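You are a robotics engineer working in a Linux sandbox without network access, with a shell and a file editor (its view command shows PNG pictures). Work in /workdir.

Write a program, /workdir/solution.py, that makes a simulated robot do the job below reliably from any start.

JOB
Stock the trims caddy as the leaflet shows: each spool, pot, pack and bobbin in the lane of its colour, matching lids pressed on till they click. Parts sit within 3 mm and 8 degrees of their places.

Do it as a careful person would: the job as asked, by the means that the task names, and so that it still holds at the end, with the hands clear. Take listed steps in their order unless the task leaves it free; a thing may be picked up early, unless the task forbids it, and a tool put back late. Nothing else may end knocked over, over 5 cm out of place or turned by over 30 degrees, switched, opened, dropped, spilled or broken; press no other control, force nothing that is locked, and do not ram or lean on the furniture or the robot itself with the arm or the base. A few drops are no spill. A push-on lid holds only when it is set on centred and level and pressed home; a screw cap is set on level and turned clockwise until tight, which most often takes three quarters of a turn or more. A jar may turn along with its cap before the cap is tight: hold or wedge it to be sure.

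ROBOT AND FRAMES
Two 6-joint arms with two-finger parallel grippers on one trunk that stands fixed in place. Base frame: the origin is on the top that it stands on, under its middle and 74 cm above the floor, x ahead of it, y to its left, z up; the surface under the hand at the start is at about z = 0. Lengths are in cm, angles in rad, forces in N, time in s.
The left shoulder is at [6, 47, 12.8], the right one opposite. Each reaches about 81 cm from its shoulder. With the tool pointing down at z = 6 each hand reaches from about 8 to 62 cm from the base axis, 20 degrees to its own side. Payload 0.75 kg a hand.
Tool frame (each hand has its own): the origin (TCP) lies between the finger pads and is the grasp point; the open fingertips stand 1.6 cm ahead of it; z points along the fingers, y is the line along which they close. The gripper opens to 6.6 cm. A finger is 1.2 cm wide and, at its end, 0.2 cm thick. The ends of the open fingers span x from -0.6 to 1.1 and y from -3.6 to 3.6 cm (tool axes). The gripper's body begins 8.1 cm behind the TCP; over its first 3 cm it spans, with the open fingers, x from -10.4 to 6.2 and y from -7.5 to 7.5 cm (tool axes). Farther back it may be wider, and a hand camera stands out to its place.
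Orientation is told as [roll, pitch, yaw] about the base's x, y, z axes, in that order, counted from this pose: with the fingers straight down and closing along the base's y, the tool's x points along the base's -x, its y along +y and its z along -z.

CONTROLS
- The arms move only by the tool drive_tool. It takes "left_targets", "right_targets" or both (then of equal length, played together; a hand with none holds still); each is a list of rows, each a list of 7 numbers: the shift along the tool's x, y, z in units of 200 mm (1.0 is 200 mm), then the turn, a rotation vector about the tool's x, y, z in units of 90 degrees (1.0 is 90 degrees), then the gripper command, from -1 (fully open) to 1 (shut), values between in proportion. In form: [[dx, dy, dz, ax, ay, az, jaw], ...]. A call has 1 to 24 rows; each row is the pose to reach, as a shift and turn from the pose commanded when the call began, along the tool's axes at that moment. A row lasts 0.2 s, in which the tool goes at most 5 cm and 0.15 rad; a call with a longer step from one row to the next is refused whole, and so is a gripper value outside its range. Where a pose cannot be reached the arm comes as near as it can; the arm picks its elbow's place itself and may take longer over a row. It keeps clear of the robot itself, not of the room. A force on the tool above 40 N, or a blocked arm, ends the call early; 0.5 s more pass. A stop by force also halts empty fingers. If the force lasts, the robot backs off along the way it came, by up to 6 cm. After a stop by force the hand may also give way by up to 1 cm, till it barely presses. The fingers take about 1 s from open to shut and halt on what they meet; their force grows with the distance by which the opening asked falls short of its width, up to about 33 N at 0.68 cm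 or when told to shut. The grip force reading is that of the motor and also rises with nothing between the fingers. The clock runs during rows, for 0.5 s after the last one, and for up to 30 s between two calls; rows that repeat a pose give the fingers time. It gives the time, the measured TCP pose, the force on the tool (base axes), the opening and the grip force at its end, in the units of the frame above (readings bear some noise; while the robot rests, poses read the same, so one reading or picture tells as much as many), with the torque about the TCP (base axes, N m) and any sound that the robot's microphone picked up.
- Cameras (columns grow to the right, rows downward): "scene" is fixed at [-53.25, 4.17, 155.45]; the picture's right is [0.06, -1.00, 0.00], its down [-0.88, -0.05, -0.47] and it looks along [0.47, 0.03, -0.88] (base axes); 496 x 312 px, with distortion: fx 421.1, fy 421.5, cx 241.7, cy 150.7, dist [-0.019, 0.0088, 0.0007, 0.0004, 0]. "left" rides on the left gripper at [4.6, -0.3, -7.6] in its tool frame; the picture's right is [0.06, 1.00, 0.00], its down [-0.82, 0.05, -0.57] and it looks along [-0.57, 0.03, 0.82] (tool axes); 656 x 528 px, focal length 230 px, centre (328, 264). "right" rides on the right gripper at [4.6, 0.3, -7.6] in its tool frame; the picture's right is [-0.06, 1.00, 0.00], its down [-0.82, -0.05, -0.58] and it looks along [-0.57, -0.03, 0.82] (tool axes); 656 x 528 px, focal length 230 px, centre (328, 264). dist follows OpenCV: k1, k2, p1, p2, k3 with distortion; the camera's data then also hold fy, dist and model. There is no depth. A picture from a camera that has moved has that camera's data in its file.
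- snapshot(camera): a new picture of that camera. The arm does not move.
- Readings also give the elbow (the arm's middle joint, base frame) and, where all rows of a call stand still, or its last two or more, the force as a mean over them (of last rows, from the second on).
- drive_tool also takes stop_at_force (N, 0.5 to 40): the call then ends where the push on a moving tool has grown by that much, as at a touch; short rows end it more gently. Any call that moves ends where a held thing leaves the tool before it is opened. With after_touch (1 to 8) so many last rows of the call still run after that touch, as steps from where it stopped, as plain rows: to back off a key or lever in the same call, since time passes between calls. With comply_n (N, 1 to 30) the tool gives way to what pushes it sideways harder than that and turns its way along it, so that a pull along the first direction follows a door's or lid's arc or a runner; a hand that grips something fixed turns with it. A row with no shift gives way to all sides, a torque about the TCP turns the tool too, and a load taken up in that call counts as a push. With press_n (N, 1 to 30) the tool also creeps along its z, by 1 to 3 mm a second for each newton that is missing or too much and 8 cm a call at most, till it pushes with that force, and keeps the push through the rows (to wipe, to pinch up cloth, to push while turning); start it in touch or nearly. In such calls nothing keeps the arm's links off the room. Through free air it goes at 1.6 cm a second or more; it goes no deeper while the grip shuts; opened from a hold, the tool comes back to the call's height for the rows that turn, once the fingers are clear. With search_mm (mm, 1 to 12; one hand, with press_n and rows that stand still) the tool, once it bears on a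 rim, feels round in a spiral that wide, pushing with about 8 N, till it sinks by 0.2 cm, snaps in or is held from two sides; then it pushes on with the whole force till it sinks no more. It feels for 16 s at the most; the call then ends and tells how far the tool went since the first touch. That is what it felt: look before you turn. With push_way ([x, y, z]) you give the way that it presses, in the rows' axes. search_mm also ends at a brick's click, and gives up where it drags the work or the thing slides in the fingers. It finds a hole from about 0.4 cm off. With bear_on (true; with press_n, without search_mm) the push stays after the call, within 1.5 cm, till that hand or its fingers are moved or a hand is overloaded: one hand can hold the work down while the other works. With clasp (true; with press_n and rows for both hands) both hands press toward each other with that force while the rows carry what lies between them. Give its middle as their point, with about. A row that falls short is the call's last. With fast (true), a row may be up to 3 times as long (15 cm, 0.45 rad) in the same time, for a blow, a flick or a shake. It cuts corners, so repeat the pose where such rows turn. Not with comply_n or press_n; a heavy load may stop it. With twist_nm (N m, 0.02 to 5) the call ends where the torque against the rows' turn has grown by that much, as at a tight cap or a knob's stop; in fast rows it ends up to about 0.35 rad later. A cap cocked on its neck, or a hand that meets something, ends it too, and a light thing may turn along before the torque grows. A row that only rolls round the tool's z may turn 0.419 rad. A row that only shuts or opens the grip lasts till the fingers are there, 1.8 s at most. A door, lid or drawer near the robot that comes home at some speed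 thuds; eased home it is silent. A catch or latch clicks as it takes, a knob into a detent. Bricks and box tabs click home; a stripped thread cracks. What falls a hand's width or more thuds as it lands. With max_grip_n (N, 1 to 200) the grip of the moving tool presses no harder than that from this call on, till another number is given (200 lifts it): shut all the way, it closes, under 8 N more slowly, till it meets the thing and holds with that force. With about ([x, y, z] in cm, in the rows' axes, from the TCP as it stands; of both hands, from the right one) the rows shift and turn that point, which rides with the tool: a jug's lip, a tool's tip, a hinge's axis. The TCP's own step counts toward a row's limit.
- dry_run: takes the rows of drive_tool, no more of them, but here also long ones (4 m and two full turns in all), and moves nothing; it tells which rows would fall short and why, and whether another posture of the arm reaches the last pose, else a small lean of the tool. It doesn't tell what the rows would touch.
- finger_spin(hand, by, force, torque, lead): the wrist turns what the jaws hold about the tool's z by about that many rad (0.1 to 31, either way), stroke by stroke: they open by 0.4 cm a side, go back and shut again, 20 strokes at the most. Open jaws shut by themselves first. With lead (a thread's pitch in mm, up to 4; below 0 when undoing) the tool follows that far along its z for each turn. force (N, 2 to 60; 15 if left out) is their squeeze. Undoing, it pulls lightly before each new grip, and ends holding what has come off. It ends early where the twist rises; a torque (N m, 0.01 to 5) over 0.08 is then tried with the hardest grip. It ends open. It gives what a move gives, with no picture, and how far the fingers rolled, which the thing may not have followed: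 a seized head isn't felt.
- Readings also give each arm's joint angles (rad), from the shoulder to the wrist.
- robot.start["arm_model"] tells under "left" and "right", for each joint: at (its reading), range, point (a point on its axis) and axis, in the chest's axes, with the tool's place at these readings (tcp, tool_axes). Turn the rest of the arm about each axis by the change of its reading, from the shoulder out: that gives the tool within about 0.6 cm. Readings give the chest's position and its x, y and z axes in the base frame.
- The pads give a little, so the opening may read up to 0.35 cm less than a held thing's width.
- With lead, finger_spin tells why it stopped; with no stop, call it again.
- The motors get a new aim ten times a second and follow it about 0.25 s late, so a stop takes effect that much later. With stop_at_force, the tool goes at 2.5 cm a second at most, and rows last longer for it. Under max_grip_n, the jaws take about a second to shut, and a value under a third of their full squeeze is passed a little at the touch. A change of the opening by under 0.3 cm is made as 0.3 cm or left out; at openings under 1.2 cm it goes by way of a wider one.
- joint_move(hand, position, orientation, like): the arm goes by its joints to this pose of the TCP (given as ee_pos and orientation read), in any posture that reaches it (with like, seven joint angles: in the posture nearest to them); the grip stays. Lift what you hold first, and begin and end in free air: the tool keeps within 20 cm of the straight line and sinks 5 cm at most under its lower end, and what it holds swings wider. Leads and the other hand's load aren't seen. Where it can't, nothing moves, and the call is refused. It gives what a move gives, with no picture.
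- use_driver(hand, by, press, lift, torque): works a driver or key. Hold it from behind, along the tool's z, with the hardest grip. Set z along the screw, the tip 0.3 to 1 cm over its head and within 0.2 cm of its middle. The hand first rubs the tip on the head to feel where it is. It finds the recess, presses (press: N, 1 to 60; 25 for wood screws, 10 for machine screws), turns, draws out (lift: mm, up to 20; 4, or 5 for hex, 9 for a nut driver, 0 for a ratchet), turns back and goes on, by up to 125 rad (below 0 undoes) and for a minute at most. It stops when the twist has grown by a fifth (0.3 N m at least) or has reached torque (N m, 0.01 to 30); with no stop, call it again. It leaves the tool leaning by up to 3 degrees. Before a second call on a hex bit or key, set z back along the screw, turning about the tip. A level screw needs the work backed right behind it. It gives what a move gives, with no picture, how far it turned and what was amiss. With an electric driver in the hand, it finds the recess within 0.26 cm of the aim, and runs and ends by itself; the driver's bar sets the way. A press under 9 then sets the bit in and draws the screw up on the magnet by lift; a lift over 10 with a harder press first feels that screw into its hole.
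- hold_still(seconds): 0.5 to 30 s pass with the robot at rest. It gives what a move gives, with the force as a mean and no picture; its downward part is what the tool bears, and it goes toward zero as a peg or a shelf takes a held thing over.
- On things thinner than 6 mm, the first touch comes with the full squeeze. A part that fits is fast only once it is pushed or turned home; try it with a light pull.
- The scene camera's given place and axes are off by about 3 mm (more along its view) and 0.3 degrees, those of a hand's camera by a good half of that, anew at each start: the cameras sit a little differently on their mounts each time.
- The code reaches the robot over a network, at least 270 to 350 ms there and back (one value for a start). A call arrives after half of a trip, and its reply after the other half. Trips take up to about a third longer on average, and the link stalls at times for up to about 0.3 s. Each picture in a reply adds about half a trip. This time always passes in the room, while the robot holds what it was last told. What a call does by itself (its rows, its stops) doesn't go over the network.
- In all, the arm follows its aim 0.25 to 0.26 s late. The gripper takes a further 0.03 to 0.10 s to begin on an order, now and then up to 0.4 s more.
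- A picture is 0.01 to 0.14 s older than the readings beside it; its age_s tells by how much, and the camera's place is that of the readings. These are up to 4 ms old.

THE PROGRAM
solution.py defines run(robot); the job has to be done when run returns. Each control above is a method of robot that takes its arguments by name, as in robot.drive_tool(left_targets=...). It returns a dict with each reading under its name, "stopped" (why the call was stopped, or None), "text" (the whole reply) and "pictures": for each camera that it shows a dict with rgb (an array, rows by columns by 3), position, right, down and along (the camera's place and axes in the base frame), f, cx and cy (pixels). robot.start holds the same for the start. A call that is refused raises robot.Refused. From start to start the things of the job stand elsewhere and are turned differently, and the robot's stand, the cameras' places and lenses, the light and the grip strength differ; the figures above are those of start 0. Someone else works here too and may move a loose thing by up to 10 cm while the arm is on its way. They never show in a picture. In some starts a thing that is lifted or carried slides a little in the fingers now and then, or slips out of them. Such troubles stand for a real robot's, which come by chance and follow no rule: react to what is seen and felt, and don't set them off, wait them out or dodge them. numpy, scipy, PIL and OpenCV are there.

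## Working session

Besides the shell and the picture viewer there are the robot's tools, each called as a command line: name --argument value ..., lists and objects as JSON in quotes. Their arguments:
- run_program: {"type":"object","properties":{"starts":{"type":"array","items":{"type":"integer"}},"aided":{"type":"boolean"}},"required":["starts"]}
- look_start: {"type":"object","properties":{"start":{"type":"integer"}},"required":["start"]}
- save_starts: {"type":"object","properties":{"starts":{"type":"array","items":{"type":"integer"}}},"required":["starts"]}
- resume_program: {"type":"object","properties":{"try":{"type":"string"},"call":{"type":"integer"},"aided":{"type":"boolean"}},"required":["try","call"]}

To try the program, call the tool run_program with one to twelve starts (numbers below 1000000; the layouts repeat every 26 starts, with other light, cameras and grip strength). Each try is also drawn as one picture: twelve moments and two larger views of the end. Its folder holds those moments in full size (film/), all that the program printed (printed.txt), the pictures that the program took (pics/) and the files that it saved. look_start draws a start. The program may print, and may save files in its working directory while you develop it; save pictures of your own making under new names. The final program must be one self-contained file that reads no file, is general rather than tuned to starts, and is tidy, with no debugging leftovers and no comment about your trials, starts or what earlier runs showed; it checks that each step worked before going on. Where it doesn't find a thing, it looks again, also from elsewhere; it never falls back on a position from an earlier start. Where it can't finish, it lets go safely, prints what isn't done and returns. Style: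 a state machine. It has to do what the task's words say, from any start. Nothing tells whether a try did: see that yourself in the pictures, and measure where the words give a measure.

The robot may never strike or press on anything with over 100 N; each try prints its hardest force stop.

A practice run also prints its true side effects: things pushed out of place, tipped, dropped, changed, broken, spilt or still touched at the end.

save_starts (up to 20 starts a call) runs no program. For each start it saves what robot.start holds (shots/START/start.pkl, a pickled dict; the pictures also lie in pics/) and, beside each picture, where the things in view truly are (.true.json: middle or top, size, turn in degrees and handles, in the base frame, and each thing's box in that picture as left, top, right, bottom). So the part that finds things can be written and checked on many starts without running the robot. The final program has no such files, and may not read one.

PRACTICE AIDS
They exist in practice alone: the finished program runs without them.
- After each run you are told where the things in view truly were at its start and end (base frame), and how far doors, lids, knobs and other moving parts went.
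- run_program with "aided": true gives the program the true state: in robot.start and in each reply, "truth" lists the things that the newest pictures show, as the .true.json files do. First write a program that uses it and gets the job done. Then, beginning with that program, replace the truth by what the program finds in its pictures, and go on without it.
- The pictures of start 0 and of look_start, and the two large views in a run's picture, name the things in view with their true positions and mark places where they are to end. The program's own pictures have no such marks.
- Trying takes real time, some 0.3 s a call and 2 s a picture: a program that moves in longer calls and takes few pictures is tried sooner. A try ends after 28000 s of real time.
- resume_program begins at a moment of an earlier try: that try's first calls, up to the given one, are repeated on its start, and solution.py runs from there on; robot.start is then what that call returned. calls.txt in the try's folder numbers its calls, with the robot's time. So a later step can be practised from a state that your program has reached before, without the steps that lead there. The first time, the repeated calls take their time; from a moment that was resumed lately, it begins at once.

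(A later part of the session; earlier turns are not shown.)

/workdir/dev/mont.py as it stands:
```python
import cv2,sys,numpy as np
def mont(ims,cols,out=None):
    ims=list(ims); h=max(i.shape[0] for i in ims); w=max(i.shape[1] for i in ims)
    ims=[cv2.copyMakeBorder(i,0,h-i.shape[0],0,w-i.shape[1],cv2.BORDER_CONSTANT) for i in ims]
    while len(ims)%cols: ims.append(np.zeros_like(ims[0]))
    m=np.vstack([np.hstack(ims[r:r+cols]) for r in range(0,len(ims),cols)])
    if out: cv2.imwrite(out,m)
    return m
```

```bash
cd /workdir; cat src/g_finding.py
```

```text
# ---------------------------------------------------------------- finding the parts

ON_SIDE, ON_END, OVER = turn(0, np.pi / 2), turn(1, np.pi / 2), turn(0, np.pi)
# Shares of a model's edges that have to show for a fit to be believed, and to be beyond doubt.
FAIR, SURE = 0.45, 0.66


def smooth_level(level, usable):
    """The table's own brightness all over a picture, without what is lighter or darker on it."""
    small, usable = cv2.resize(level, None, fx=0.25, fy=0.25, interpolation=cv2.INTER_AREA), usable[2::4, 2::4]
    weight = usable.astype(np.float32)
    for _ in range(3):
        mean = (cv2.GaussianBlur(small * weight, (0, 0), 8) + 1e-3 * TABLE_LEVEL) / (
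            cv2.GaussianBlur(weight, (0, 0), 8) + 1e-3)
        weight = np.float32(usable / (1 + ((small / mean - 1) / 0.1) ** 2) ** 2)
    return cv2.resize(mean, level.shape[::-1])


class Clues:
    """How much each pixel of a view speaks for (100) or against (-100) a part of one colour.

    There are three maps: for faces that are turned sideways, for those turned up and for the mouth of a pot.
    """

    def __init__(self, view, colour, scene, others):
        self.view, kinds = view, view.kinds
        self.mask = view.mask(others + scene.sheet())
        grey, black = kinds == GREY, kinds == BLACK
        if colour == "pink":
            off_cloth = view.mask([scene.cloth]) > 0
            pink = np.where(off_cloth, 1, 2 * ramp(vividness(view.rgb), 0.17, 0.24) - 1)
            side = top = np.select([kinds == PINK, black], [pink, -0.3], -1)
            mouth = np.where(grey, -0.2, top)
        else:
            bare = view.mask(scene.slabs()) > 0
            level = cv2.GaussianBlur(view.rgb.mean(2, dtype=np.float32), (0, 0), 0.8)
            ratio = level / smooth_level(level, bare & grey)
            if colour == "black":
                side = np.where(black, 1, -1)
                top = np.where(grey, 0.6 - 1.6 * ramp(ratio, 0.6, 0.85), side)
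                mouth = np.where(grey, -0.2, side)
            else:
                light = np.where(bare, ramp(ratio, 1.03, 1.17), 1)
                grain = cv2.blur(abs(ratio - cv2.GaussianBlur(ratio, (0, 0), 2)), (7, 7))
                busy = np.where(bare, ramp(grain, 0.01, 0.035), 1)
                side, top, mouth = (np.select([grey, black], [values, -0.3], -1)
                                    for values in (light - 0.15, 2 * light - 1, 2 * busy - 1))
        telling = self.mask.copy()
        view.blank(telling, scene.caddy.lane(colour))
        self.maps = np.array([100 * cv2.GaussianBlur(np.float32(values * telling), (0, 0), 1.0)
                              for values in (side, top, mouth)]).astype(np.int8)

    def strike(self, body):
        """Leave out what a body that has been found hides."""
        self.view.blank(self.mask, body.skin())
        self.maps *= self.mask > 0

    def worth(self, point):
        """How good a look the view gives of things at a point; zero if they are hidden."""
        pixels, depth = self.view.project(point + box_corners([-1.5] * 3, [1.5] * 3))
        share = np.mean((self.view.read(self.mask, pixels) > 0) & (depth > 2))
        return share ** 2 / np.linalg.norm(point - self.view.eye)

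    def cover(self, kind, poses, middle):
        """The area of the clues that a part covers at each pose and its whole area, in square cm as at middle."""
        view, facets = self.view, SHAPES[kind].facets
        points, normals, areas = facets[:, :3], facets[:, 3:6], facets[:, 6]
        pixels, depth = view.project(carry(poses, points))
        eyes = carry(invert(poses), view.eye[None])[:, 0]
        facing = np.maximum(eyes @ normals.T - (points * normals).sum(1), 0)
        layer = (poses[:, 2, :3] @ normals.T > 0.55).astype(int)
        if kind == "pot":
            layer[:, normals[:, 2] > 0.5] = 2
        column, row = np.moveaxis(np.clip(np.rint(pixels).astype(int), 0, view.size - 1), -1, 0)
        scale = view.project(middle)[1] ** 3 / np.linalg.norm(middle - view.eye) / np.maximum(depth, 1) ** 3
        return np.array([self.maps[layer, row, column] * facing * scale / 100, facing * scale]) @ areas


def best_clues(clues, point, count):
    worths = np.array([clue.worth(point) for clue in clues])
    return [clues[k] for k in np.argsort(-worths)[:count] if worths[k] > 0.25 * worths.max()]


def spots(clues, xs, ys):
    """Places in the given ranges at which the views agree that something of the colour stands."""
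    axes = span(*xs, 0.6), span(*ys, 0.6), span(0.8, 6.4, 0.8)
    points = grid(*axes)
    total, weights = np.zeros(len(points)), np.zeros(len(points))
    for clue in clues:
        pixels, depth = clue.view.project(points)
        seen = (clue.view.read(clue.mask, pixels) > 0) & (depth > 3)
        weight = seen * np.minimum(1, 30 / np.linalg.norm(points - clue.view.eye, axis=1)) ** 3
        total += weight * clue.view.read(clue.maps[1:].max(0), pixels) / 100
        weights += weight
    votes = (total / (weights + 0.6)).reshape([len(axis) for axis in axes])
    votes = gaussian_filter1d(gaussian_filter1d(votes, 0.8, axis=0), 0.8, axis=1).ravel()
    points, votes = points[votes > 0.15], votes[votes > 0.15]
    found = []
    while len(points) and len(found) < 18:
        found.append(points[votes.argmax()])
        apart = np.linalg.norm((points - found[-1])[:, :2], axis=1) > 3.2
        points, votes = points[apart], votes[apart]
    return found


def attitudes(kind, count=8):
    """The ways in which a part can rest, each as a set of turns about the vertical."""
    yaws = turn(2, np.arange(count) * np.pi / count)
    if kind == "pack":
        return [yaws, yaws @ ON_SIDE, yaws @ ON_END]
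    if kind in ("pot", "lid"):
        yaws = np.vstack([yaws, turn(2, np.pi) @ yaws])
    return [np.eye(3)[None], yaws @ ON_SIDE]


def match(scene, kind, clues, poses, spread=(0.7, 0.2)):
    """The pose near one of the given ones at which a part covers the clues best."""
    middle = poses[:, :3, 3].mean(0)

    def score(crowd):
        afloat = np.maximum(abs(scene.gap_under(SHAPES[kind], crowd)) - 0.25, 0)
        return np.mean([clue.cover(kind, crowd, middle)[0] for clue in clues], 0) - 2 * afloat ** 2

    best = poses[np.argsort(-score(poses))[:6]]
    return climb(score, best, np.repeat(spread, 3) * (1, 1, 1, 1, 1, kind == "pack"), 9, 60)[0]


def sharpen(kind, clues, pose, spread=(0.3, 0.3, 0.3, 0.12, 0.12, 0.12), anchor=None):
    """Fit a part's edges, from a pose that is roughly right. The spread is along the base's axes."""
    return fit_outline(SHAPES[kind].outline, [clue.view for clue in clues], [clue.mask for clue in clues], pose,
                       covariance(pose, frame(p=pose[:3, 3]), spread), (5, 4, 3, 2, 2), slack=0.12 * (len(clues) > 1),
                       anchor=anchor)


def label_up(clues, pose):
    """A pack's pose, turned over if need be so that the wide line of its label is at the top."""
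    lead = 0.0
    for clue in clues:
        eye = carry(invert(pose), clue.view.eye[None])[0]
        face = np.sign(eye[1]) * SHAPES["pack"].half[1]
        level = np.log(cv2.GaussianBlur(clue.view.rgb[..., 1].astype(np.float32), (0, 0), 0.7) + 10)
        for side in (-1, 1):
            pixels = [clue.view.project(carry(pose, grid(side * span(1.45, 2.05, 0.1), [face], end * span(0.7, 1.5, 0.1))))[0]
                      for end in (1, -1)]
            if all(clue.view.read(clue.mask, patch).all() for patch in pixels):
                top, foot = (clue.view.read(level, patch).std() for patch in pixels)
                lead += (top - foot) * abs(eye[1]) ** 2 / np.linalg.norm(eye) ** 3
    return pose @ frame(OVER) if lead < 0 else pose


def levelled(scene, part, pose):
    """The pose laid exactly flat, if the part all but lies so on one surface."""
    faces = np.vstack([np.eye(3), -np.eye(3)]) if part.kind == "pack" else np.array([UP, -UP, unit(pose[2, :3] * (1, 1, 0))])
    upmost = pose[:3, :3] @ faces[np.argmax(faces @ pose[2, :3])]
    flat = frame(rotation(np.cross(upmost, UP)) @ pose[:3, :3], pose[:3, 3])
    return flat if upmost[2] > np.cos(0.1) and abs(scene.gap_under(part.shape, flat)) < 0.35 else pose


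def identify(scene, parts, clues, spot):
    """The part that the clues round a spot suit best, and its fit."""
    clues = best_clues(clues, spot, 6)
    places = spot + grid([-1, 0, 1], [-1, 0, 1], [0])
    merits = {}
    for part in parts if clues else ():
        for turns in attitudes(part.kind):
            starts = scene.rest(part.shape, frame(turns[:, None], places).reshape(-1, 4, 4))
            fit = sharpen(part.kind, clues, match(scene, part.kind, clues, starts))
            area, whole = np.mean([clue.cover(part.kind, fit.pose[None], spot)[:, 0] for clue in clues], 0)
            if area > 0.25 * whole and fit.support > FAIR:
                merits[fit.support ** 3 * area] = part, fit
    if not merits:
        return None
    part, fit = merits[max(merits)]
    if part.kind == "pack":
        fit.pose = label_up(clues, fit.pose)
    elif part.kind != "pot" and fit.pose[2, 2] < 0:
        fit.pose = fit.pose @ frame(OVER)
    return part, fit


def find(scene, views, xs, ys):
    """Give a pose to each missing part that the views show within the ranges."""
    for colour in COLOURS:
        def missing():
            return [part for part in scene.parts if part.colour == colour and part.pose is None]

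        def taken(point):
            return any(part.distance(point) < 1.0 for part in scene.known() if part.colour == colour)

        def accept(part, fit):
            if part.pose is None and not taken(fit.pose[:3, 3]):
                part.pose = levelled(scene, part, fit.pose)
                for clue in clues:
                    clue.strike(part)

        if not missing():
            continue
        clues = [Clues(view, colour, scene, scene.known()) for view in views]
        doubtful = []
        for spot in spots(clues, xs, ys):
            found = None if taken(spot) else identify(scene, missing(), clues, spot)
            if found and found[1].support > SURE:
                accept(*found)
            elif found:
                doubtful.append(found)
        for found in sorted(doubtful, key=lambda pair: -pair[1].support):
            accept(*found)


def track(scene, part, views):
    """Fit a part again, from where it is believed to be."""
    clues = [Clues(view, part.colour, scene, scene.known(part)) for view in views]
    rough = match(scene, part.kind, clues, part.pose[None], (0.5, 0.04))
    fits = [sharpen(part.kind, clues, start, (0.5, 0.5, 0.15, 0.03, 0.03, 0.1), part.pose) for start in (rough, part.pose)]
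    return max(fits, key=lambda fit: fit.support)


def has_gone(scene, part, views):
    """Whether several views have a good look at a part's place and it does not show there."""
    middle = part.pose[:3, 3]
    clues = best_clues([Clues(view, part.colour, scene, scene.known(part)) for view in views], middle, 4)
    if len(clues) < 2 or clues[1].worth(middle) < 1 / 45:
        return False
    return sharpen(part.kind, clues, match(scene, part.kind, clues, part.pose[None], (0.4, 0.04))).support < FAIR


def fit_held(part, view, hold):
    """Fit the part between the fingers, where it may have slid since it was at hold."""
    anchor, pinch = view.tool @ hold, view.tool @ shift(FINGER_MIDDLE, 0, 1.2)
    masks = [view.mask()]

    def fit(start, spread):
        return fit_outline(part.shape.outline, [view], masks, start, covariance(anchor, pinch, spread),
                           (7, 5, 3, 2, 2), anchor=anchor)

    firm = fit(anchor, (0.15, 0.08, 0.15, 0.02, 0.04, 0.02))
    starts = [shift(z=-drop) @ pinch @ frame(turn(1, swing)) @ invert(pinch) @ anchor
              for drop, swing in product((-0.4, 0, 0.4, 0.8), (-0.25, 0, 0.25))]
    slid = max((fit(start, (0.6, 0.08, 0.6, 0.03, 0.25, 0.03)) for start in starts), key=lambda fit: fit.support)
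    return slid if slid.support > firm.support + 0.08 else firm


def fit_seated(scene, part, view, caddy_pose):
    """Fit a part on its seat, allowing for it to stand too high."""
    seat = caddy_pose @ part.seat
    others = [other for other in scene.known(part) if np.linalg.norm(other.pose[:3, 3] - view.eye)
              < np.linalg.norm(seat[:3, 3] - view.eye)]
    return fit_outline(part.shape.outline, [view], [view.mask(others)], seat, (0.1, 0.1, 0.5, 0.04, 0.04, 0.04),
                       (8, 6, 4, 3, 2, 2))
```

```bash
cd /workdir; cat src/h_planning.py src/i_survey.py
```

```text
# ---------------------------------------------------------------- planning grasps and paths

JOINT_LIMITS = np.array([[-2.9, -0.75, 0.25, -2.9, 0.2, -2.9], [2.9, 1.15, 2.8, 2.9, 2.12, 2.9]])
# A finger's sections: z, least and greatest x, least and greatest distance outside the pad.
FINGER_SECTIONS = np.array([[-8.1, -2.3, 2.8, 0.2, 2.7], [-5.5, -2.4, 3.1, 0.4, 2.7], [-4.0, -2.15, 2.4, 0.5, 2.5],
                            [-3.0, -1.8, 1.9, 0.4, 2.2], [-1.0, -1.11, 1.33, 0.25, 1.41], [1.67, -0.18, 0.77, 0, 0.3]])
GRIP_HEIGHTS = {"bobbin": (0.1,), "pot": (0.4,), "lid": (0.1,), "pack": (1.0, 0.0, -1.0), "spool": (1.7, 0.5)}
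STANDOFF, TRANSFER = 7.5, 6.0


def hand_model():
    """Points all over the shut hand, the way each goes as it opens, and how far each should keep from things."""
    finger = []
    for z in (1.67, 1.1, 0.5, -0.2, -1, -2, -3, -4, -5.5, -7):
        near, far, inner, outer = (np.interp(z, FINGER_SECTIONS[:, 0], column) for column in FINGER_SECTIONS[:, 1:].T)
        finger.append(grid(np.linspace(near, far, 3), [inner, outer], [z]))
    finger = np.vstack(finger)
    body = np.vstack([grid(span(low[0], high[0], 2.3), span(low[1], high[1], 2.3), [low[2], high[2]])
                      for low, high in HAND_BOXES])
    points = np.vstack([finger, finger * (1, -1, 1), body])
    ways = np.repeat([0.5, -0.5, 0], [len(finger), len(finger), len(body)])[:, None] * (0, 1, 0)
    return points, ways, 0.12 + 0.08 * (FINGER_TIP - points[:, 2])


HAND_POINTS, HAND_WAYS, HAND_MARGINS = hand_model()


def room(points, margins, bodies, cap):
    """For the table and each body near, the least spare distance of each set of points, up to cap."""
    spare = [np.minimum((points[..., 2] - margins).min(1), cap)]
    reach = cap + margins.max()
    lows, highs = points.min(0) - reach, points.max(0) + reach
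    for body in bodies:
        skin = body.skin()
        near = ((lows < skin.max(0)) & (highs > skin.min(0))).all(1)
        if near.any():
            spare.append(np.minimum((body.distance(points[:, near]) - margins[near]).min(1), cap))
    return spare


def limb_room(arm, q, bodies, cap):
    bend, elbow, wrist = arm.joint_points(q)
    points = np.stack([bend] + [elbow + share * (wrist - elbow) for share in np.linspace(0, 1, 6)], 1)
    return room(points, np.r_[6.5, [4.5] * 6], bodies, cap)


def clearances(arm, q, openings, bodies, cap, load=None):
    """The room that the hand, the arm and the points of a load have at each set of joint angles."""
    tools = arm.calibration.pose(q)
    hand = carry(tools, HAND_POINTS + np.reshape(openings, (-1, 1, 1)) * HAND_WAYS)
    spare = room(hand, HAND_MARGINS, bodies, cap) + limb_room(arm, q, bodies, cap)
    if load is not None:
        spare += room(carry(tools, load), np.zeros(len(load)), bodies, cap)
    return np.array(spare)


def strain(q):
    """How ill a posture suits fine work; infinite where the joints cannot go."""
    _, lift, elbow, roll, bend, twist = np.moveaxis(q, -1, 0)
    excesses = [(0.75 - elbow) / 0.3, (-0.2 - lift) / 0.25, (0.7 - bend) / 0.3, (bend - 1.85) / 0.2, abs(roll) / 1.5,
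                abs(twist) / 2.2]
    inside = ((q > JOINT_LIMITS[0]) & (q < JOINT_LIMITS[1])).all(-1)
    return np.where(inside, sum(np.maximum(excess, 0) ** 2 for excess in excesses), np.inf)


@dataclass
class Grips:
    """Ways to hold a part: the tool's pose in the part's frame, the width held and how little each is liked."""

    poses: np.ndarray
    widths: np.ndarray
    costs: np.ndarray

    @classmethod
    def of(cls, kind):
        rows = []
        leans = np.radians([10, 20, 30, 38, 45, 52, 60, 70, 80, 90, 120, 135])
        for axis, height, lean, depth in product((1, 0) if kind == "pack" else (1,), GRIP_HEIGHTS[kind],
                                                 np.r_[0, leans, -leans], (1.3, 0.75)):
            steep = abs(lean) > 0.6
            if steep or depth > 1:
                R = aim((1 - axis) * np.pi / 2, lean)
                cost = 0.5 * (axis == 0) + 0.7 * (GRIP_HEIGHTS[kind][0] - height) + 1.5 * (steep and depth > 1)
                rows.append((frame(R, height * UP - R @ (FINGER_MIDDLE, 0, depth)), 2 * SHAPES[kind].half[axis], cost))
        return cls(*map(np.array, zip(*rows)))

    def single(self, index):
        return Grips(self.poses[[index]], self.widths[[index]], self.costs[[index]])

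    def openings(self):
        return np.minimum(self.widths + 1.4, OPEN)


def symmetries(kind):
    """The turns that leave a part looking the same."""
    turns = turn(2, np.arange(2) * np.pi if kind == "pack" else np.arange(24) * np.pi / 12)
    return frame(np.vstack([turns, OVER @ turns]) if kind in ("bobbin", "spool") else turns)


def reach_for(scene, arm, part, pose, grips, seating=False, shunned=()):
    """For each grip, the cost of the best tool pose at which it holds the part so posed, and the part's turn for it."""
    turned = pose @ symmetries(part.kind)
    tools = turned[None] @ grips.poses[:, None]
    leans = np.pi - slant(tools)
    costs = np.where(leans < 1.3, (leans / 0.8) ** 2, np.inf)
    if seating:
        costs += (leans / 0.5) ** 2 + (np.maximum(leans - 0.5, 0) / 0.12) ** 2
    for failed in shunned:
        costs += 3 * np.exp(-(step_between(failed, tools) ** 2 / np.repeat([9, 0.2], 3)).sum(-1))
    live = np.nonzero(np.isfinite(costs))
    T = tools[live]
    joints = arm.calibration.joints(np.array([T, T @ shift(z=-STANDOFF), shift(z=STANDOFF) @ T]))
    unbroken = np.ptp(joints, axis=0).max(-1) < 1.0
    costs[live] += np.where(unbroken, strain(joints[0]) + 0.2 * (strain(joints[1]) + strain(joints[2])), np.inf)
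    joints, live = joints[:, np.isfinite(costs[live])], np.nonzero(np.isfinite(costs))
    if joints.size:
        bodies = scene.obstacles(arm, part)
        spare = np.vstack([clearances(arm, joints[0], grips.openings()[live[0]], bodies, 0.7)]
                          + [np.array(limb_room(arm, q, bodies, 1.7)) - 1 for q in joints[1:]])
        crowding = 2 * ramp(spare, 0.7, 0) ** 2 + 30 * np.maximum(-spare, 0)
        costs[live] += np.where(spare.min(0) > -0.35, crowding.sum(0), np.inf)
    return costs.min(1), turned[costs.argmin(1)]


def free_spots(scene, part, near, count):
    """Clear, level places to set a part down, close to the given points and spread apart."""
    spots = grid(span(12, 48, 2), span(-48, 48, 2), [0.0])
    floors = scene.floor(spots[:, None] + circle(0, 0, 0, 4.2, 12)[:, :3])
    spots[:, 2] = floors[:, 0]
    bodies = scene.obstacles(scene.arms[0], part)
    spare = np.min([body.distance(spots + 1.0 * UP) for body in bodies if body.shape is not BOARD], 0)
    costs = sum(np.linalg.norm(spots - point, axis=1) for point in near) - 2 * np.minimum(spare, 10)
    costs[(np.ptp(floors, axis=1) > 0) | (spare < 5.5)] = np.inf
    chosen = []
    while len(chosen) < count and np.isfinite(costs).any():
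        chosen.append(spots[costs.argmin()])
        costs[np.linalg.norm(spots - chosen[-1], axis=1) < 9] = np.inf
    return chosen


def resting_poses(scene, part, spots, upright):
    turns = attitudes(part.kind, 4)[0 if upright else 1]
    if part.kind == "pack" and not upright:
        turns = np.vstack([turns, turn(2, np.pi) @ turns])
    return [scene.rest(part.shape, frame(R, spot)) for spot in spots for R in turns]


@dataclass
class Move:
    """Which arm takes a part, with which grip from which side, and where it sets it down (None for its seat)."""

    arm: Arm
    grip: Grips
    side: np.ndarray
    rest: np.ndarray
    cost: float

    def tool(self, pose):
        return pose @ self.side @ self.grip.poses[0]


def plan_move(scene, part):
    """The first move on the cheapest way to a part's seat, by way of rests on the table where that helps."""
    grips, seat = Grips.of(part.kind), scene.caddy.pose @ part.seat

    def options(pose, **details):
        return [reach_for(scene, arm, part, pose, grips, **details) for arm in scene.arms]

    poses = [part.pose, seat]
    stops = [options(part.pose, shunned=part.failed_grasps), options(seat, seating=True)]
    spots = free_spots(scene, part, [part.pose[:3, 3], seat[:3, 3]], 9)
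    levels = [], resting_poses(scene, part, spots, True), resting_poses(scene, part, spots[:4], False)
    for moves, rests in enumerate(levels, 1):
        poses += rests
        stops += [options(pose) for pose in rests]
        table = np.array([[costs for costs, _ in stop] for stop in stops])
        links = table[:, None] + table[None] + grips.costs + TRANSFER
        onward = np.where(np.arange(len(stops)) == 1, 0, np.inf)
        for _ in range(moves):
            totals = links[0] + onward[:, None, None]
            onward = np.minimum(onward, (links.min((2, 3)) + onward).min(1))
        totals[0] = np.inf
        if totals.min() < (moves + 1) * (TRANSFER + 2):
            break
    if not np.isfinite(totals.min()):
        return None
    stop, arm, grip = np.unravel_index(totals.argmin(), totals.shape)
    return Move(scene.arms[arm], grips.single(grip), invert(part.pose) @ stops[0][arm][1][grip],
                None if stop == 1 else poses[stop], table[stop, arm, grip])


def any_rest(scene, arm, part, grip):
    """The best pose at which a part can be set down from the grip that it is held in; upright if possible."""
    spots = free_spots(scene, part, [arm.pose[:3, 3]], 8)
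    for upright in (True, False):
        options = [reach_for(scene, arm, part, pose, grip) for pose in resting_poses(scene, part, spots, upright)]
        costs, turned = min(options, key=lambda option: option[0][0], default=([np.inf], None))
        if np.isfinite(costs[0]):
            return turned[0]
    raise Setback("there is nowhere to set it down")


def plan_path(scene, arm, goal, load=None):
    """Legs of joint angles that take the tool up as far as is needed, across and down to the goal."""
    bodies, start, end = scene.obstacles(arm), arm.pose, arm.calibration.joints(goal)
    if not np.isfinite(strain(end)):
        raise Setback("a pose is out of reach")

    def rise(pose, q, height):
        """Joint angles straight up from a pose, as far toward a height as the arm can go."""
        steps = arm.calibration.joints(frame(p=span(0, max(height - pose[2, 3], 0), 1.5)[1:, None] * UP) @ pose)
        path = np.vstack([q, steps])
        good = np.isfinite(strain(steps)) & (abs(np.diff(path, axis=0)).max(1) < 0.25)
        return path[:1 + np.cumprod(good).sum()]

    def between(*corners):
        return np.vstack([np.linspace(a, b, int(abs(b - a).max() / 0.025) + 2) for a, b in zip(corners, corners[1:])])

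    best, lowest = (-np.inf, None), min(start[2, 3], goal[2, 3])
    for tucked, height in product((False, True), lowest + np.array([0, 2, 4, 7, 10, 14, 19])):
        up, down = rise(start, arm.q, height), rise(goal, end, height)[::-1]
        tuck = [np.r_[q[0], 0, 1.3, q[3:]] for q in (up[-1], down[0]) if tucked]
        legs = up, between(up[-1], *tuck, down[0]), down
        ends = clearances(arm, np.array([arm.q, end]), arm.gap, bodies, 1.3, load).min(0)
        spare = [clearances(arm, leg, arm.gap, bodies, 1.3, load).min() for leg in legs]
        slack = min(spare[0] - min(ends[0], 0.4) + 0.15, spare[1] - 1.2, spare[2] - min(ends[1], 0.4) + 0.15)
        best = max(best, (slack, [up[1:], np.array(tuck + [down[0]]), down[1:]]), key=lambda pair: pair[0])
        if slack >= 0:
            break
    if best[0] < -1.0:
        raise Setback("there is no clear path")
    return best[1]


def travel(scene, arm, goal, load=None):
    if arm.adrift:
        arm.anchor()
    for leg in plan_path(scene, arm, goal, load):
        if len(leg):
            arm.follow(leg - arm.sag)


def vantages(scene, arm, point, count, away):
    """Tool poses from which the camera looks at a point from well apart sides."""
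    turns = aim(*grid(np.arange(12) * np.pi / 6, [0.1, 0.35, 0.6], np.arange(4) * np.pi / 2).T)
    tools = frame(turns, point - turns @ (4.0, 0, away - 7.6))
    q = arm.calibration.joints(tools)
    costs = strain(q) + 0.3 * abs(q - arm.q).max(1)
    tools, q, costs = (values[costs < 7] for values in (tools, q, costs))
    if len(q):
        costs[clearances(arm, q, OPEN, scene.obstacles(arm), 2).min(0) < 1.5] = np.inf
    sides, chosen = unit((tools @ arm.mount)[:, :3, 3] - point), []
    while len(chosen) < count and np.isfinite(costs).any():
        best = costs.argmin()
        chosen.append(tools[best])
        costs = costs + 8 * ramp(np.linalg.norm(sides - sides[best], axis=1), 0.7, 0)
    return chosen


# ---------------------------------------------------------------- surveying the table

# Views are listed for the left arm as x, y, z, yaw and lean, and mirrored for the right one.
PARKED = (33, 42, 21, 0, 0)
OVERVIEW = (31, 10, 21, 0, 0)
ROUND_CADDY = ((2, 4, 15, -1.3, 0.17), (-6, 2, 14, -0.44, 0.52), (0, 9, 16, 0.44, 0), (0, 6, 12, -1.92, 0.35))
SWEEP = ((19, 14, 20, 0, 0), (17, 24, 15, -0.9, -0.1), (28, 36, 18, 0, 0), (36, 20, 21, 0, 0), (44, 15, 21, 0, 0.26),
         (47, 28, 21, 0, 0.26), (46, 41, 21, 0, 0.2), (34, 42, 18, 1.3, 0), (33, 29, 19, -1.3, 0))
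CADDY_XS, CADDY_YS = (10, 48), (-26, 26)


def view_pose(arm, x, y, z, yaw, lean):
    side = np.sign(arm.shoulder[1])
    return frame(aim(yaw * side, lean), (x, y * side, z))


def park(scene, arm):
    if distance(arm.pose, view_pose(arm, *PARKED)) > 3:
        arm.opening = OPEN
        travel(scene, arm, view_pose(arm, *PARKED))


def tour(scene, arm, poses):
    """Views from those of the poses that the arm can get to."""
    park(scene, scene.other(arm))
    arm.opening, views = OPEN, []
    for pose in poses:
        try:
            travel(scene, arm, pose)
            views.append(scene.look(arm))
        except Setback:
            continue
    return views


def search_caddy(view, mask):
    """A caddy found afresh in a view and its fit, if it shows there."""
    caddy = Caddy()
    fit = caddy.sight(view, mask, caddy.search([view], [mask], CADDY_XS, CADDY_YS), 1.2)
    caddy.pose = caddy.lay(*fit.pose[:2, 3], heading(fit.pose))
    return (caddy, fit) if fit.support > 0.38 and fit.count > 150 else None


def first_views(scene, arm, offset):
    """Views of the caddy from several sides and of the arm's half of the table."""
    views = tour(scene, arm, [shift(*offset) @ view_pose(arm, *OVERVIEW)])
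    if not views:
        raise Setback("the middle of the table cannot be seen")
    middle = scene.caddy.search(views, [views[0].mask()], CADDY_XS, CADDY_YS)[:2, 3]
    views += tour(scene, arm, [shift(*middle) @ view_pose(arm, *place) for place in ROUND_CADDY]
                  + [shift(*offset) @ view_pose(arm, *place) for place in SWEEP])
    arm.mount = fit_mount(views)
    return views


def caddy_sightings(views):
    """Calibrate an arm on the caddy. If that is moved between two views, it counts as a new landmark."""
    sightings, caddy = [], None
    for index, view in enumerate(views):
        view.locate()
        mask = view.mask()
        fit = caddy and caddy.sight(view, mask, caddy.pose, 0.8 if len(sightings) < 4 else 0.35)
        if not fit or (fit.support < 0.3 and fit.count > 100):
            caddy, fit = search_caddy(view, mask) or (caddy, None)
        if fit and fit.support > 0.35 and fit.count > 40:
            sightings.append(Sighting.of(view, caddy, fit))
            if index < 5:
                calibrate(sightings)
    if len(sightings) < 3:
        raise Setback("the caddy cannot be made out")
    calibrate(sightings)
    return sightings


def board_sightings(views):
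    for view in views:
        view.locate()
    board, masks = Board(), [view.mask() for view in views]
    board.pose = board.search(views, masks, (22, 46), np.sign(views[0].arm.shoulder[1]) * np.array([12, 46]))
    fits = [board.sight(view, mask, board.pose, 0.35) for view, mask in zip(views, masks)]
    return [Sighting.of(view, board, fit) for view, fit in zip(views, fits) if fit.support > 0.3 and fit.count > 40]


def survey(scene, offset):
    """Calibrate both arms and find everything on the table."""
    views, on_caddy, on_boards = [], [], []
    for arm in scene.arms:
        own = first_views(scene, arm, offset)
        on_caddy += caddy_sightings(own)
        on_boards += board_sightings(own[-len(SWEEP):])
        views += own
    for earlier, later in zip(on_caddy, on_caddy[1:]):
        change = step_between(earlier.landmark.pose, later.landmark.pose)
        if np.linalg.norm(change[:3]) < 2.2 and abs(change[5]) < 0.1:
            later.landmark = earlier.landmark
    calibrate(on_caddy + on_boards)
    for view in views:
        view.locate()
    scene.caddy, scene.boards = on_caddy[-1].landmark, list({sighting.landmark: None for sighting in on_boards})
    scene.cloth = Heap(views)
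    scene.leaflet.pose = scene.leaflet.search(views, [view.mask() for view in views], (40, 62), (-18, 18))
    find(scene, views, TABLE_XS, 0.88 * scene.sides())
```

```bash
cd /workdir; cat src/j_job.py dev/devhook.py dev/lib.py dev/build.py
```

```text
# ---------------------------------------------------------------- the job

MOST_SETBACKS, MOST_SEARCHES = 9, 4


class Job:
    """The state machine. Each state is a method that returns the next one, or None at the end."""

    def __init__(self, robot):
        self.robot, self.scene = robot, Scene(robot)
        self.arm = self.scene.arms[0]
        self.part = self.move = self.hold = self.place = None
        self.surveys = self.inspections = self.setbacks_running = 0

    def run(self):
        state = self.wake
        while state:
            try:
                state, self.setbacks_running = state(), 0
            except (Setback, self.robot.Refused) as setback:
                print(f"{self.part.name if self.part else 'survey'}: {setback}")
                self.setbacks_running += 1
                if self.part:
                    self.part.setbacks += 1
                state = self.recover if self.setbacks_running < 4 else self.finish if state != self.finish else None
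        left = [part.name for part in self.scene.parts if not part.seated]
        print("Not done: " + ", ".join(left) if left else "The caddy is stocked.")

    # ------------------------------------------------------------ states

    def wake(self):
        """Bring both arms to their parking places and set their cameras' white balance."""
        for arm in self.scene.arms:
            travel(self.scene, arm, view_pose(arm, *PARKED))
            arm.table_colour = table_colour([arm.picture()["rgb"], self.robot.start["pictures"][arm.side]["rgb"]])
        return self.survey

    def survey(self):
        self.surveys += 1
        if self.surveys > 3:
            return self.finish
        survey(self.scene, [(0, 0, 0), (-5, 0, 2), (3, 0, 3)][self.surveys - 1])
        return self.choose

    def choose(self):
        """Take the next part in the leaflet's order, once every part that went missing has been looked for."""
        for self.part in self.scene.parts:
            if self.part.pose is None and self.part.searches < 2:
                return self.seek
        waiting = [part for part in self.scene.parts if not part.seated and part.setbacks < MOST_SETBACKS
                   and (part.pose is not None or part.searches < MOST_SEARCHES)
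                   and (part.kind != "lid" or self.scene.part("pot", part.colour).seated)]
        if not waiting:
            self.part = None
            return self.inspect
        self.part = min(waiting, key=lambda part: (KINDS.index(part.kind), part.setbacks // 3))
        return self.seek if self.part.pose is None else self.approach

    def seek(self):
        """Look for a part round the place where it was last seen, or else all over the table."""
        scene, part = self.scene, self.part
        part.searches += 1
        if part.last_seen is not None and part.searches % 2:
            views = self.look_round(part.last_seen, 4, 19 + part.searches)
            xs, ys = part.last_seen[:2, None] + (-15, 15)
        else:
            views, offset = [], shift(*(part.searches - 2) * np.array([-1, 0, 1.0]))
            for self.arm in (self.arm, scene.other(self.arm)):
                views += tour(scene, self.arm, [offset @ view_pose(self.arm, *place) for place in (OVERVIEW, *SWEEP)])
            xs, ys = TABLE_XS, 0.88 * scene.sides()
        self.review(views)
        find(scene, views, xs, ys)
        return self.choose

    def approach(self):
        """Bring a hand over the part and see that it is still there."""
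        scene, part = self.scene, self.part
        self.move = plan_move(scene, part)
        if self.move is None:
            part.lose()
            raise Setback("there is no way to take it to its place")
        self.arm = arm = self.move.arm
        park(scene, scene.other(arm))
        arm.opening = OPEN
        travel(scene, arm, self.move.tool(part.pose) @ shift(z=-STANDOFF))
        views = [scene.look(arm)]
        if self.caddy_has_moved(views[0]):
            return self.find_caddy
        self.follow_part(views)
        arm.opening = self.move.grip.openings()[0]
        arm.slide(self.move.tool(part.pose) @ shift(z=-3.8))
        self.follow_part(views + [scene.look(arm)])
        return self.grasp

    def grasp(self):
        arm, part, grip = self.arm, self.part, self.move.grip
        target = self.move.tool(part.pose)
        part.failed_grasps.append(target)
        arm.slide(target @ shift(z=-1.3), 0.8)
        arm.slide(target, 0.5)
        arm.settle(target)
        miss = step_between(target, arm.pose)
        part.lose()
        if np.linalg.norm(miss[:3]) > 0.5:
            raise Setback("the fingers met something on the way")
        arm.grip(0)
        if not -0.55 < arm.gap - grip.widths[0] < 0.15:
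            arm.grip(grip.openings()[0])
            raise Setback("the fingers did not close on it")
        self.hold = invert(grip.poses[0] @ nudge(miss * (1, 0, 1, 0, 1, 0)))
        arm.slide(shift(z=2.5) @ arm.pose, 0.8)
        arm.slide(shift(z=3) @ arm.pose)
        part.failed_grasps.pop()
        self.look_at_load()
        return self.carry

    def carry(self):
        """Bring the part over its seat, or over a rest on the table if it has to be taken anew."""
        scene, arm, part = self.scene, self.arm, self.part
        grip = Grips(invert(self.hold)[None], self.move.grip.widths, np.zeros(1))
        seating = self.move.rest is None and part.setbacks < MOST_SETBACKS
        goal = scene.caddy.pose @ part.seat if seating else self.move.rest
        costs, turned = ([np.inf], None) if goal is None else reach_for(scene, arm, part, goal, grip, seating)
        if costs[0] > self.move.cost + 8:
            seating, turned = False, [any_rest(scene, arm, part, grip)]
        travel(scene, arm, shift(z=STANDOFF if seating else 4) @ turned[0] @ grip.poses[0], carry(self.hold, part.shape.skin))
        view = self.look_at_load()
        if self.caddy_has_moved(view):
            return self.find_caddy
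        self.place = invert(scene.caddy.pose) @ turned[0] if seating else turned[0]
        return self.insert if seating else self.set_down

    def set_down(self):
        arm, target = self.arm, self.place @ invert(self.hold)
        arm.slide(shift(z=1) @ target, 0.8)
        arm.slide(shift(z=-0.15) @ target, 0.3)
        self.part.pose, self.part.failed_grasps = shift(*(arm.pose @ self.hold - self.place)[:2, 3]) @ self.place, []
        self.part.transfers += 1
        self.part.setbacks += self.part.transfers > 3
        self.let_go()
        return self.choose

    def insert(self):
        """Lower the part on to its pin or into its pocket, aiming by a picture that shows both."""
        scene, arm, part = self.scene, self.arm, self.part
        seat = scene.caddy.pose @ self.place

        def lower(height, speed=0.3):
            """Send the foot to a height over the mouth of its seat, and tell at what height it ends."""
            arm.slide(shift(z=part.depth + height) @ seat @ invert(self.hold), speed)
            return (arm.pose @ self.hold - seat)[2, 3] - part.depth

        for peck in range(4):
            lower(2.3, 0.8)
            view = self.look_at_load()
            fit = scene.caddy.sight(view, self.mask(view), scene.caddy.pose, 0.2)
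            if fit.support < 0.35:
                return self.find_caddy
            scene.move_caddy(fit.pose)
            seat = fit.pose @ self.place
            for height in (1.6, 0.95, 0.3):
                lower(height)
            reached = lower(-0.45)
            if reached > -0.25 and part.kind != "lid":
                reached = lower(-0.9)
            if reached > -0.35 and peck > 1 and part.kind != "lid":
                arm.press(4, search_mm=3)
                reached = (arm.pose @ self.hold - seat)[2, 3] - part.depth
            if reached < -0.35 or (part.kind == "lid" and reached < -0.15):
                lower(-part.depth - 0.1, 0.4)
                return self.press if part.kind == "lid" else self.release
            lower(4, 0.8)
        raise Setback("it does not go in")

    def press(self):
        arm = self.arm
        for force in (18, 30, 30):
            if not arm.snapped:
                arm.press(force)
        if not arm.snapped:
            raise Setback("it did not click")
        return self.release

    def release(self):
        """Let go of the part and see that it sits where it should."""
        part = self.part
        part.last_seen = (self.arm.pose @ self.hold)[:3, 3]
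        self.let_go()
        if not self.check_seat(part, [self.scene.look(self.arm)]):
            raise Setback("it does not show in its place")
        print(f"{part.name}: in place")
        return self.choose

    def find_caddy(self):
        """Find the caddy again, from higher up."""
        scene, arm = self.scene, self.arm
        load = carry(self.hold, self.part.shape.skin) if arm.holding else None
        middle = scene.caddy.pose[:3, 3]
        for dx, dy in ((0, 6), (-7, 12), (7, 12)):
            try:
                travel(scene, arm, shift(*middle[:2]) @ view_pose(arm, 4 + dx, dy, 20, -0.3, 0.2), load)
            except Setback:
                continue
            view = scene.look(arm)
            found = search_caddy(view, self.mask(view, seated=False))
            if found:
                scene.move_caddy(found[1].pose)
                return self.carry if arm.holding else self.choose
        raise Setback("the caddy is not to be seen")

    def inspect(self):
        """Look over the whole caddy once more, and go back to whatever is not in its place."""
        self.inspections += 1
        seated = [part for part in self.scene.parts if part.seated]
        if self.inspections > 3 or not seated:
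            return self.finish
        views = self.look_round(self.scene.caddy.pose[:3, 3], 4, 22)
        for part in seated:
            covered = part.kind == "pot" and self.scene.part("lid", part.colour).seated
            if not covered and not self.check_seat(part, views):
                print(f"{part.name}: needs a closer look")
                part.lose()
        return self.finish if all(part.seated for part in seated) else self.choose

    def recover(self):
        """Get clear after a setback, and go on with the part if it is still in the hand."""
        arm, part = self.arm, self.part
        if self.scene.leaflet.pose is None:
            return self.survey
        if arm.holding:
            arm.slide(shift(z=max(0.0, 10 - (arm.pose @ self.hold)[2, 3])) @ arm.pose, 0.8)
            return self.carry if part.setbacks < MOST_SETBACKS + 3 else self.finish
        if arm.opening == 0:
            part.last_seen = arm.pose[:3, 3] * (1, 1, 0) + 2 * UP
            arm.grip(self.move.grip.openings()[0])
        if arm.pose[2, 3] < 9:
            arm.slide(arm.pose @ shift(z=-3.5), 0.8)
        return self.choose

    def finish(self):
        """Lower whatever is still held, let go and take both hands away."""
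        arm = self.arm
        if arm.holding:
            gap = self.scene.gap_under(self.part.shape, arm.pose @ self.hold)
            arm.slide(shift(z=-gap) @ arm.pose, 0.5, stop_at_force=15)
            self.let_go()
        for arm in (arm, self.scene.other(arm)):
            park(self.scene, arm)

    # ------------------------------------------------------------ steps that several states share

    def mask(self, view, seated=True):
        """Where a view is free of the fingers, their load and the parts."""
        load = [Body(self.part.shape, view.tool @ self.hold)] if self.arm.holding else []
        return view.mask(load + [part for part in self.scene.known() if seated or not part.seated])

    def caddy_has_moved(self, view):
        fit = self.scene.caddy.sight(view, self.mask(view), self.scene.caddy.pose, 0.35)
        if fit.count > 150 and fit.support > 0.45:
            self.scene.move_caddy(fit.pose)
        return fit.count > 150 and fit.support < 0.3

    def follow_part(self, views):
        fit = track(self.scene, self.part, views)
        if fit.support < FAIR or distance(fit.pose, self.part.pose) > 1.5:
            self.part.lose()
            raise Setback("it is not where it was")
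        self.part.pose = levelled(self.scene, self.part, fit.pose)

    def look_at_load(self):
        view = self.scene.look(self.arm)
        fit = fit_held(self.part, view, self.hold)
        if not self.arm.holding:
            raise Setback("it has slipped out")
        if fit.support > 0.3:
            self.hold = invert(view.tool) @ fit.pose
        self.arm.snapped = False
        return view

    def let_go(self):
        arm = self.arm
        arm.grip(self.move.grip.openings()[0])
        arm.slide(arm.pose @ shift(z=-2.5), 0.6)
        arm.slide(arm.pose @ shift(z=-3))

    def look_round(self, point, count, away):
        """Views of a point from several sides, by the arm that is nearer to it."""
        self.arm = min(self.scene.arms, key=lambda arm: np.linalg.norm(point - arm.shoulder) - 8 * (arm is self.arm))
        park(self.scene, self.scene.other(self.arm))
        return tour(self.scene, self.arm, vantages(self.scene, self.arm, point, count, away))

    def check_seat(self, part, views):
        """Whether some view shows the part on its seat; if so it is noted as seated."""
        for view in views:
            caddy = self.scene.caddy.sight(view, self.mask(view), self.scene.caddy.pose, 0.25)
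            fit = fit_seated(self.scene, part, view, caddy.pose)
            error = step_between(caddy.pose @ part.seat, fit.pose)
            if (caddy.support > 0.3 and fit.support > FAIR and fit.count > 30 and np.linalg.norm(error[:3]) < 0.3
                    and np.linalg.norm(error[3:]) < 0.12):
                part.seated, part.pose = True, self.scene.caddy.pose @ part.seat
                return True
        return False

    def review(self, views):
        """Bring the scene up to date with new views: the caddy, missing parts on their seats and moved parts."""
        scene = self.scene
        for view in views:
            found = self.caddy_has_moved(view) and search_caddy(view, self.mask(view, seated=False))
            if found:
                scene.move_caddy(found[1].pose)
        for part in scene.parts:
            if part.pose is None:
                self.check_seat(part, views)
            elif not part.seated and has_gone(scene, part, views):
                part.lose()


def run(robot):
    Job(robot).run()
import pickle,time,os,traceback
np.set_printoptions(suppress=True,linewidth=170,precision=2)
_print=print
TRACE=open('trace.txt','w') if os.path.basename(os.getcwd())[:3].isdigit() else open('/dev/null','w')
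def trace(*a): _print(*a,file=TRACE,flush=True)
def print(*a):
    trace('>>>',*a)
    if 'in place' not in a[0]: _print(*a)
class Rec:
    def __init__(s,robot):
        s.robot=robot; s.start=robot.start; s.Refused=robot.Refused; s.last={k:v for k,v in robot.start.items() if k!='pictures'}; s.n=0; s.truth={}; s.npic=0
        s.f=open('log.pkl','wb'); s.put(dict(kind='start',r=robot.start)); globals()['REC']=s; s.see(robot.start)
    def see(s,r):
        for t in r.get('truth') or []: s.truth[t['name']]=dict(t,n=s.n)
    def put(s,e): pickle.dump(e,s.f); s.f.flush()
    def note(s,**k): s.put(dict(kind='note',n=s.n,**k))
    def save(s): s.f.close()
    def __getattr__(s,name):
        def call(**k):
            r=getattr(s.robot,name)(**k); s.n+=1; s.see(r)
            if name!='snapshot': s.last=r
            e=dict(r); e.pop('text',None)
            if r.get('stopped') or r.get('heard'): trace('   #%d'%s.n,name,r.get('stopped'),r.get('heard'))
            if name=='snapshot': e['pictures']={c:{a:(cv2.imencode('.jpg',b,[cv2.IMWRITE_JPEG_QUALITY,97,cv2.IMWRITE_JPEG_SAMPLING_FACTOR,cv2.IMWRITE_JPEG_SAMPLING_FACTOR_444])[1].tobytes() if a=='rgb' else b) for a,b in p.items()} for c,p in r['pictures'].items()}
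            s.put(dict(kind=name,n=s.n,args=k,r=e)); return r
        return call
_NAMES={'bobbin':'%s plastic bobbin','pot':'%s ring pot','lid':'%s pot lid','pack':'%s hook tape pack','spool':'%s trims spool'}
def _true(part):
    t=REC.truth.get(_NAMES[part.kind]%part.colour); c=REC.truth.get('trims caddy')
    if not t or not c: return ''
    e=carry(invert(frame(turn(2,np.radians(c['yaw'])),c['centre'][:2]+[1.8])@part.seat),np.array([t['centre']]))[0]
    return 'true %s %s|%d'%('seat' if np.hypot(*e[:2])<2 else 'at',e.round(1) if np.hypot(*e[:2])<2 else t['centre'],t['tilt'])
def _dump(job):
    sc=job.scene
    return dict(arms={a.side:(a.calibration.offsets,a.mount,a.table_colour,a.q,a.gap) for a in sc.arms},caddy=sc.caddy.pose,boards=[b.pose for b in sc.boards],leaflet=sc.leaflet.pose,parts=[(p.pose,p.seated) for p in sc.parts],part=job.part and sc.parts.index(job.part),hold=job.hold,place=job.place,arm=job.arm.side)
def _wrap_state(name):
    f=getattr(Job,name)
    def g(self):
        globals()['JOB']=self; REC.note(tag='state',state=name,**_dump(self))
        trace('[%d %.0fs] %s'%(REC.n,REC.last['t'],name),self.part.name if self.part and name in('approach','seek') else '',_true(self.part) if self.part and name in('approach','release','choose','seek') else '')
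        try: r=f(self)
        except Setback: raise
        except Exception: trace(traceback.format_exc()); raise
        if name=='survey' and self.scene.cloth: REC.note(tag='cloth',cloth=self.scene.cloth.__dict__)
        return r
    setattr(Job,name,g)
for _n in('wake','survey','choose','seek','approach','grasp','carry','set_down','insert','press','release','find_caddy','inspect','recover','finish'):
    if hasattr(Job,_n): _wrap_state(_n)
def _wrap(name,after,owner=None):
    f=getattr(owner,name) if owner else globals()[name]
    def g(*a,**k):
        r=f(*a,**k); after(r,*a,**k); return r
    if owner: setattr(owner,name,g)
    else: globals()[name]=g
_mm=np.array([10,10,10,57.3,57.3,57.3])
_wrap('look',lambda v,sc,a:(setattr(v,'n',REC.n),REC.note(tag='view',**_dump(JOB))),Scene)
_wrap('track',lambda f,sc,p,v:trace('   track #%d %.2f/%d'%(v[-1].n,f.support,f.count),(step_between(p.pose,f.pose)*_mm).round(1)))
_wrap('fit_held',lambda f,p,v,h:trace('   held #%d %.2f/%d'%(v.n,f.support,f.count),(step_between(v.tool@h,f.pose)*_mm).round(1),_true(p)))
_wrap('fit_seated',lambda f,sc,p,v,c:trace('   seated? %s #%d %.2f/%d'%(p.name,v.n,f.support,f.count),(step_between(c@p.seat,f.pose)*_mm).round(1),_true(p)))
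_wrap('sight',lambda f,l,v,m,P,d:trace('   %s #%d %.2f/%d'%(type(l).__name__,v.n,f.support,f.count),(step_between(P,f.pose)*_mm).round(1)),Landmark)
_wrap('plan_move',lambda m,sc,p:m and trace('   plan',m.arm.side,'cost %.1f lean %.0f'%(m.cost,180-np.degrees(slant(m.tool(p.pose)))),'grip',m.grip.poses[0][:3,3],'%.0f'%(180-np.degrees(slant(m.grip.poses[0]))),'rest',None if m.rest is None else (m.rest[:3,3].round(),round(np.degrees(slant(m.rest))))))
_wrap('identify',lambda r,sc,ps,c,s:r and trace('   found',r[0].name,'%.2f'%r[1].support,r[1].pose[:3,3],'%.0f'%np.degrees(slant(r[1].pose)),_true(r[0])))
_wrap('fit_mount',lambda m,v:trace('   mount',m[:3,3]))
def _slid(r,a,T,speed=1.5,**k):
    if speed<=.5: trace('      slide #%d z %.2f'%(REC.n,T[2,3]),((a.pose-T)[:3,3]*10).round(1),a.force,'gap',a.gap)
_wrap('slide',_slid,Arm)
_wrap('press',lambda r,a,F,**k:trace('      press',F,k,a.pose[:3,3],a.force),Arm)
import glob,sys,pickle,time,os
sys.path.insert(0,'/workdir/dev')
for _f in sorted(glob.glob('/workdir/src/*.py')): exec(compile(open(_f).read(),_f,'exec'))
from mont import mont
np.set_printoptions(suppress=True,linewidth=170,precision=2)
def ori2R(o): return Rotation.from_euler('xyz',o).as_matrix()@DOWNWARD
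class FakeArm:
    def __init__(s,side): s.side=side; s.calibration=Calibration(side); s.mount=None
    def take(s,r,pic):
        T=frame(ori2R(r[s.side+'_orientation']),r[s.side+'_ee_pos']); s.q=arm_joints(SHOULDERS[s.side],T); s.gap=r[s.side+'_finger_gap']
        if s.mount is None:
            U,_,V=np.linalg.svd(np.array([pic['right'],pic['down'],pic['along']]).T); s.mount=invert(T)@frame(U@V,pic['position'])
def load_views(run):
    L=[e for e in pickle.load(open(f'/workdir/runs/{run}/log.pkl','rb')) if 'pic' in e]; arms={s:FakeArm(s) for s in SHOULDERS}; V=[]
    for s in arms:
        P=[e['pic']['rgb'] for e in L if e['side']==s][:2]
        if P: arms[s].table_colour=table_colour(P)
    for e in L:
        a=arms[e['side']]; a.take(e['r'],e['pic']); v=View(a,e['pic']); v.tag=e['tag']; v.truth=e.get('truth'); V.append(v)
    return arms,V
PAL=np.array([[160,160,160],[0,0,0],[200,100,255],[80,200,80],[0,140,200],[255,0,0]],np.uint8)
def bgr(v,k=1,gamma=1):
    im=np.ascontiguousarray(v.rgb[...,::-1])
    if gamma!=1: im=(255*(im/255.)**gamma).astype(np.uint8)
    return cv2.resize(im,None,fx=k,fy=k,interpolation=cv2.INTER_CUBIC) if k!=1 else im
def dots(im,v,X,k=1,col=(0,255,0),r=0):
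    u,d=v.project(X)
    for a in u[d>1]:
        if abs(a).max()<3000: cv2.circle(im,tuple(np.rint((a+.5)*k-.5).astype(int).tolist()),r,col,-1)
    return im
def readlog(run):
    L=[]; f=open(f'/workdir/runs/{run}/log.pkl','rb')
    while True:
        try: L.append(pickle.load(f))
        except (EOFError,pickle.UnpicklingError): return L
def getpic(run,e):
    side=e['args']['camera']; p=dict(e['r']['pictures'][side]); 
    if p['rgb'] is None:
        im=cv2.imread(f"/workdir/runs/{run}/pics/{e['n']:03d}_{side}.png"); p['rgb']=None if im is None else np.ascontiguousarray(im[...,::-1])
    else: p['rgb']=cv2.imdecode(np.frombuffer(p['rgb'],np.uint8),1)
    return side,p
def noted(run,tags):
    """(note, view) pairs for notes that follow a snapshot"""
    out=[]
    for e in readlog(run):
        if e['kind']=='start' or e['kind']=='drive_tool': last=e['r']
        if e['kind']=='snapshot': snap,at=e,last
        if e['kind']=='note' and e['tag'] in tags:
            side,p=getpic(run,snap)
            if p['rgb'] is None: continue
            a=FakeArm(side); a.mount=e['mount']; a.calibration=Calibration(side,e['cal']); a.table_colour=e['colour']; a.take(at,p); out.append((e,View(a,p)))
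    return out
def draw(v,shape,pose,k=4,size=130,gamma=.8):
    im=bgr(v,k,gamma); P,_=shape.outline(carry(invert(pose),v.eye[None])[0]); dots(im,v,carry(pose,P),k,(0,255,0),1 if k>3 else 0)
    c=np.clip(v.project(pose[:3,3])[0],size//2,v.size-size//2).astype(int); return im[(c[1]-size//2)*k:(c[1]+size//2)*k,(c[0]-size//2)*k:(c[0]+size//2)*k]
def commands(run):
    out=[]; C={}
    for e in readlog(run):
        r=e.get('r')
        rd=lambda s: frame(ori2R(r[s+'_orientation']),r[s+'_ee_pos'])
        if e['kind']=='start':
            for s in SHOULDERS: C[s]=rd(s)
        if e['kind']=='joint_move': C[e['args']['hand']]=frame(ori2R(e['args']['orientation']),e['args']['position'])
        if e['kind']=='drive_tool':
            s='left' if 'left_targets' in e['args'] else 'right'; row=np.array(e['args'][s+'_targets'][-1]); C[s]=C[s]@nudge(np.r_[row[:3]*20,row[3:6]*np.pi/2])
            if r['stopped']: C[s]=rd(s)
            out.append(dict(side=s,n=e['n'],qc=arm_joints(SHOULDERS[s],C[s]),q=arm_joints(SHOULDERS[s],rd(s)),C=C[s],T=rd(s),r=r,args=e['args']))
    return out
NAMES={'bobbin':'%s plastic bobbin','pot':'%s ring pot','lid':'%s pot lid','pack':'%s hook tape pack','spool':'%s trims spool'}
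def load_cal(s):
    arms,V=load_views('010_start%d'%s); C=pickle.load(open('/workdir/dev/cal%d.pkl'%s,'rb'))
    for k,a in arms.items(): a.calibration=Calibration(k,C['cal'][k][0]); a.mount=C['cal'][k][1]
    for v in V: v.locate()
    cad=Caddy(); cad.pose=C['cad']; boards=[Board(),Board()]
    for b,p in zip(boards,C['boards']): b.pose=p
    c=C['truth']['trims caddy']; W=cad.pose@invert(frame(turn(2,np.radians(c['yaw'])),c['centre'][:2]+[1.8]))
    T={(k,col):(carry(W,np.array([C['truth'][n%col]['centre']]))[0],C['truth'][n%col]) for k,n in NAMES.items() for col in COLOURS if n%col in C['truth']}
    return arms,V,cad,boards,T
def load_scene(s):
    arms,V,cad,boards,T=load_cal(s); sc=Scene.__new__(Scene); sc.caddy=cad; sc.boards=boards; sc.parts=[Part(k,c) for k in KINDS for c in COLOURS]; sc.arms=[]
    for side in('right','left'):
        a=Arm.__new__(Arm); a.side=side; a.shoulder=SHOULDERS[side]; a.calibration=arms[side].calibration; a.mount=arms[side].mount; a.opening=OPEN; a.gap=OPEN
        a.q=a.command=a.calibration.joints(frame(aim(0),(32,42*np.sign(a.shoulder[1]),22))); sc.arms.append(a)
    vs=[v for v in V if v.tag!='start']
    for v in vs:
        for b in STAND: v.blank(v.clear,carry(b.pose,b.shape.skin))
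    sc.leaflet=Leaflet(); sc.leaflet.pose=sc.leaflet.search(vs,[v.mask() for v in vs],(40,62),(-18,18)); sc.cloth=Heap(vs)
    return sc,vs,T
import glob,sys
src=''.join(open(f).read() for f in sorted(glob.glob('/workdir/src/*.py')))
if len(sys.argv)>1 and sys.argv[1]!='final':
    src+='\n\n'+open('/workdir/dev/devhook.py').read()
    for f in sys.argv[1:]:
        if f!='log': src+='\n\n'+open(f).read()
    src+='\n\n_run=run\ndef run(robot):\n    r=Rec(robot)\n    try: _run(r)\n    finally: r.save()\n'
open('/workdir/solution.py','w').write(src)
compile(src,'solution.py','exec'); print(len(src.splitlines()),'lines')
```

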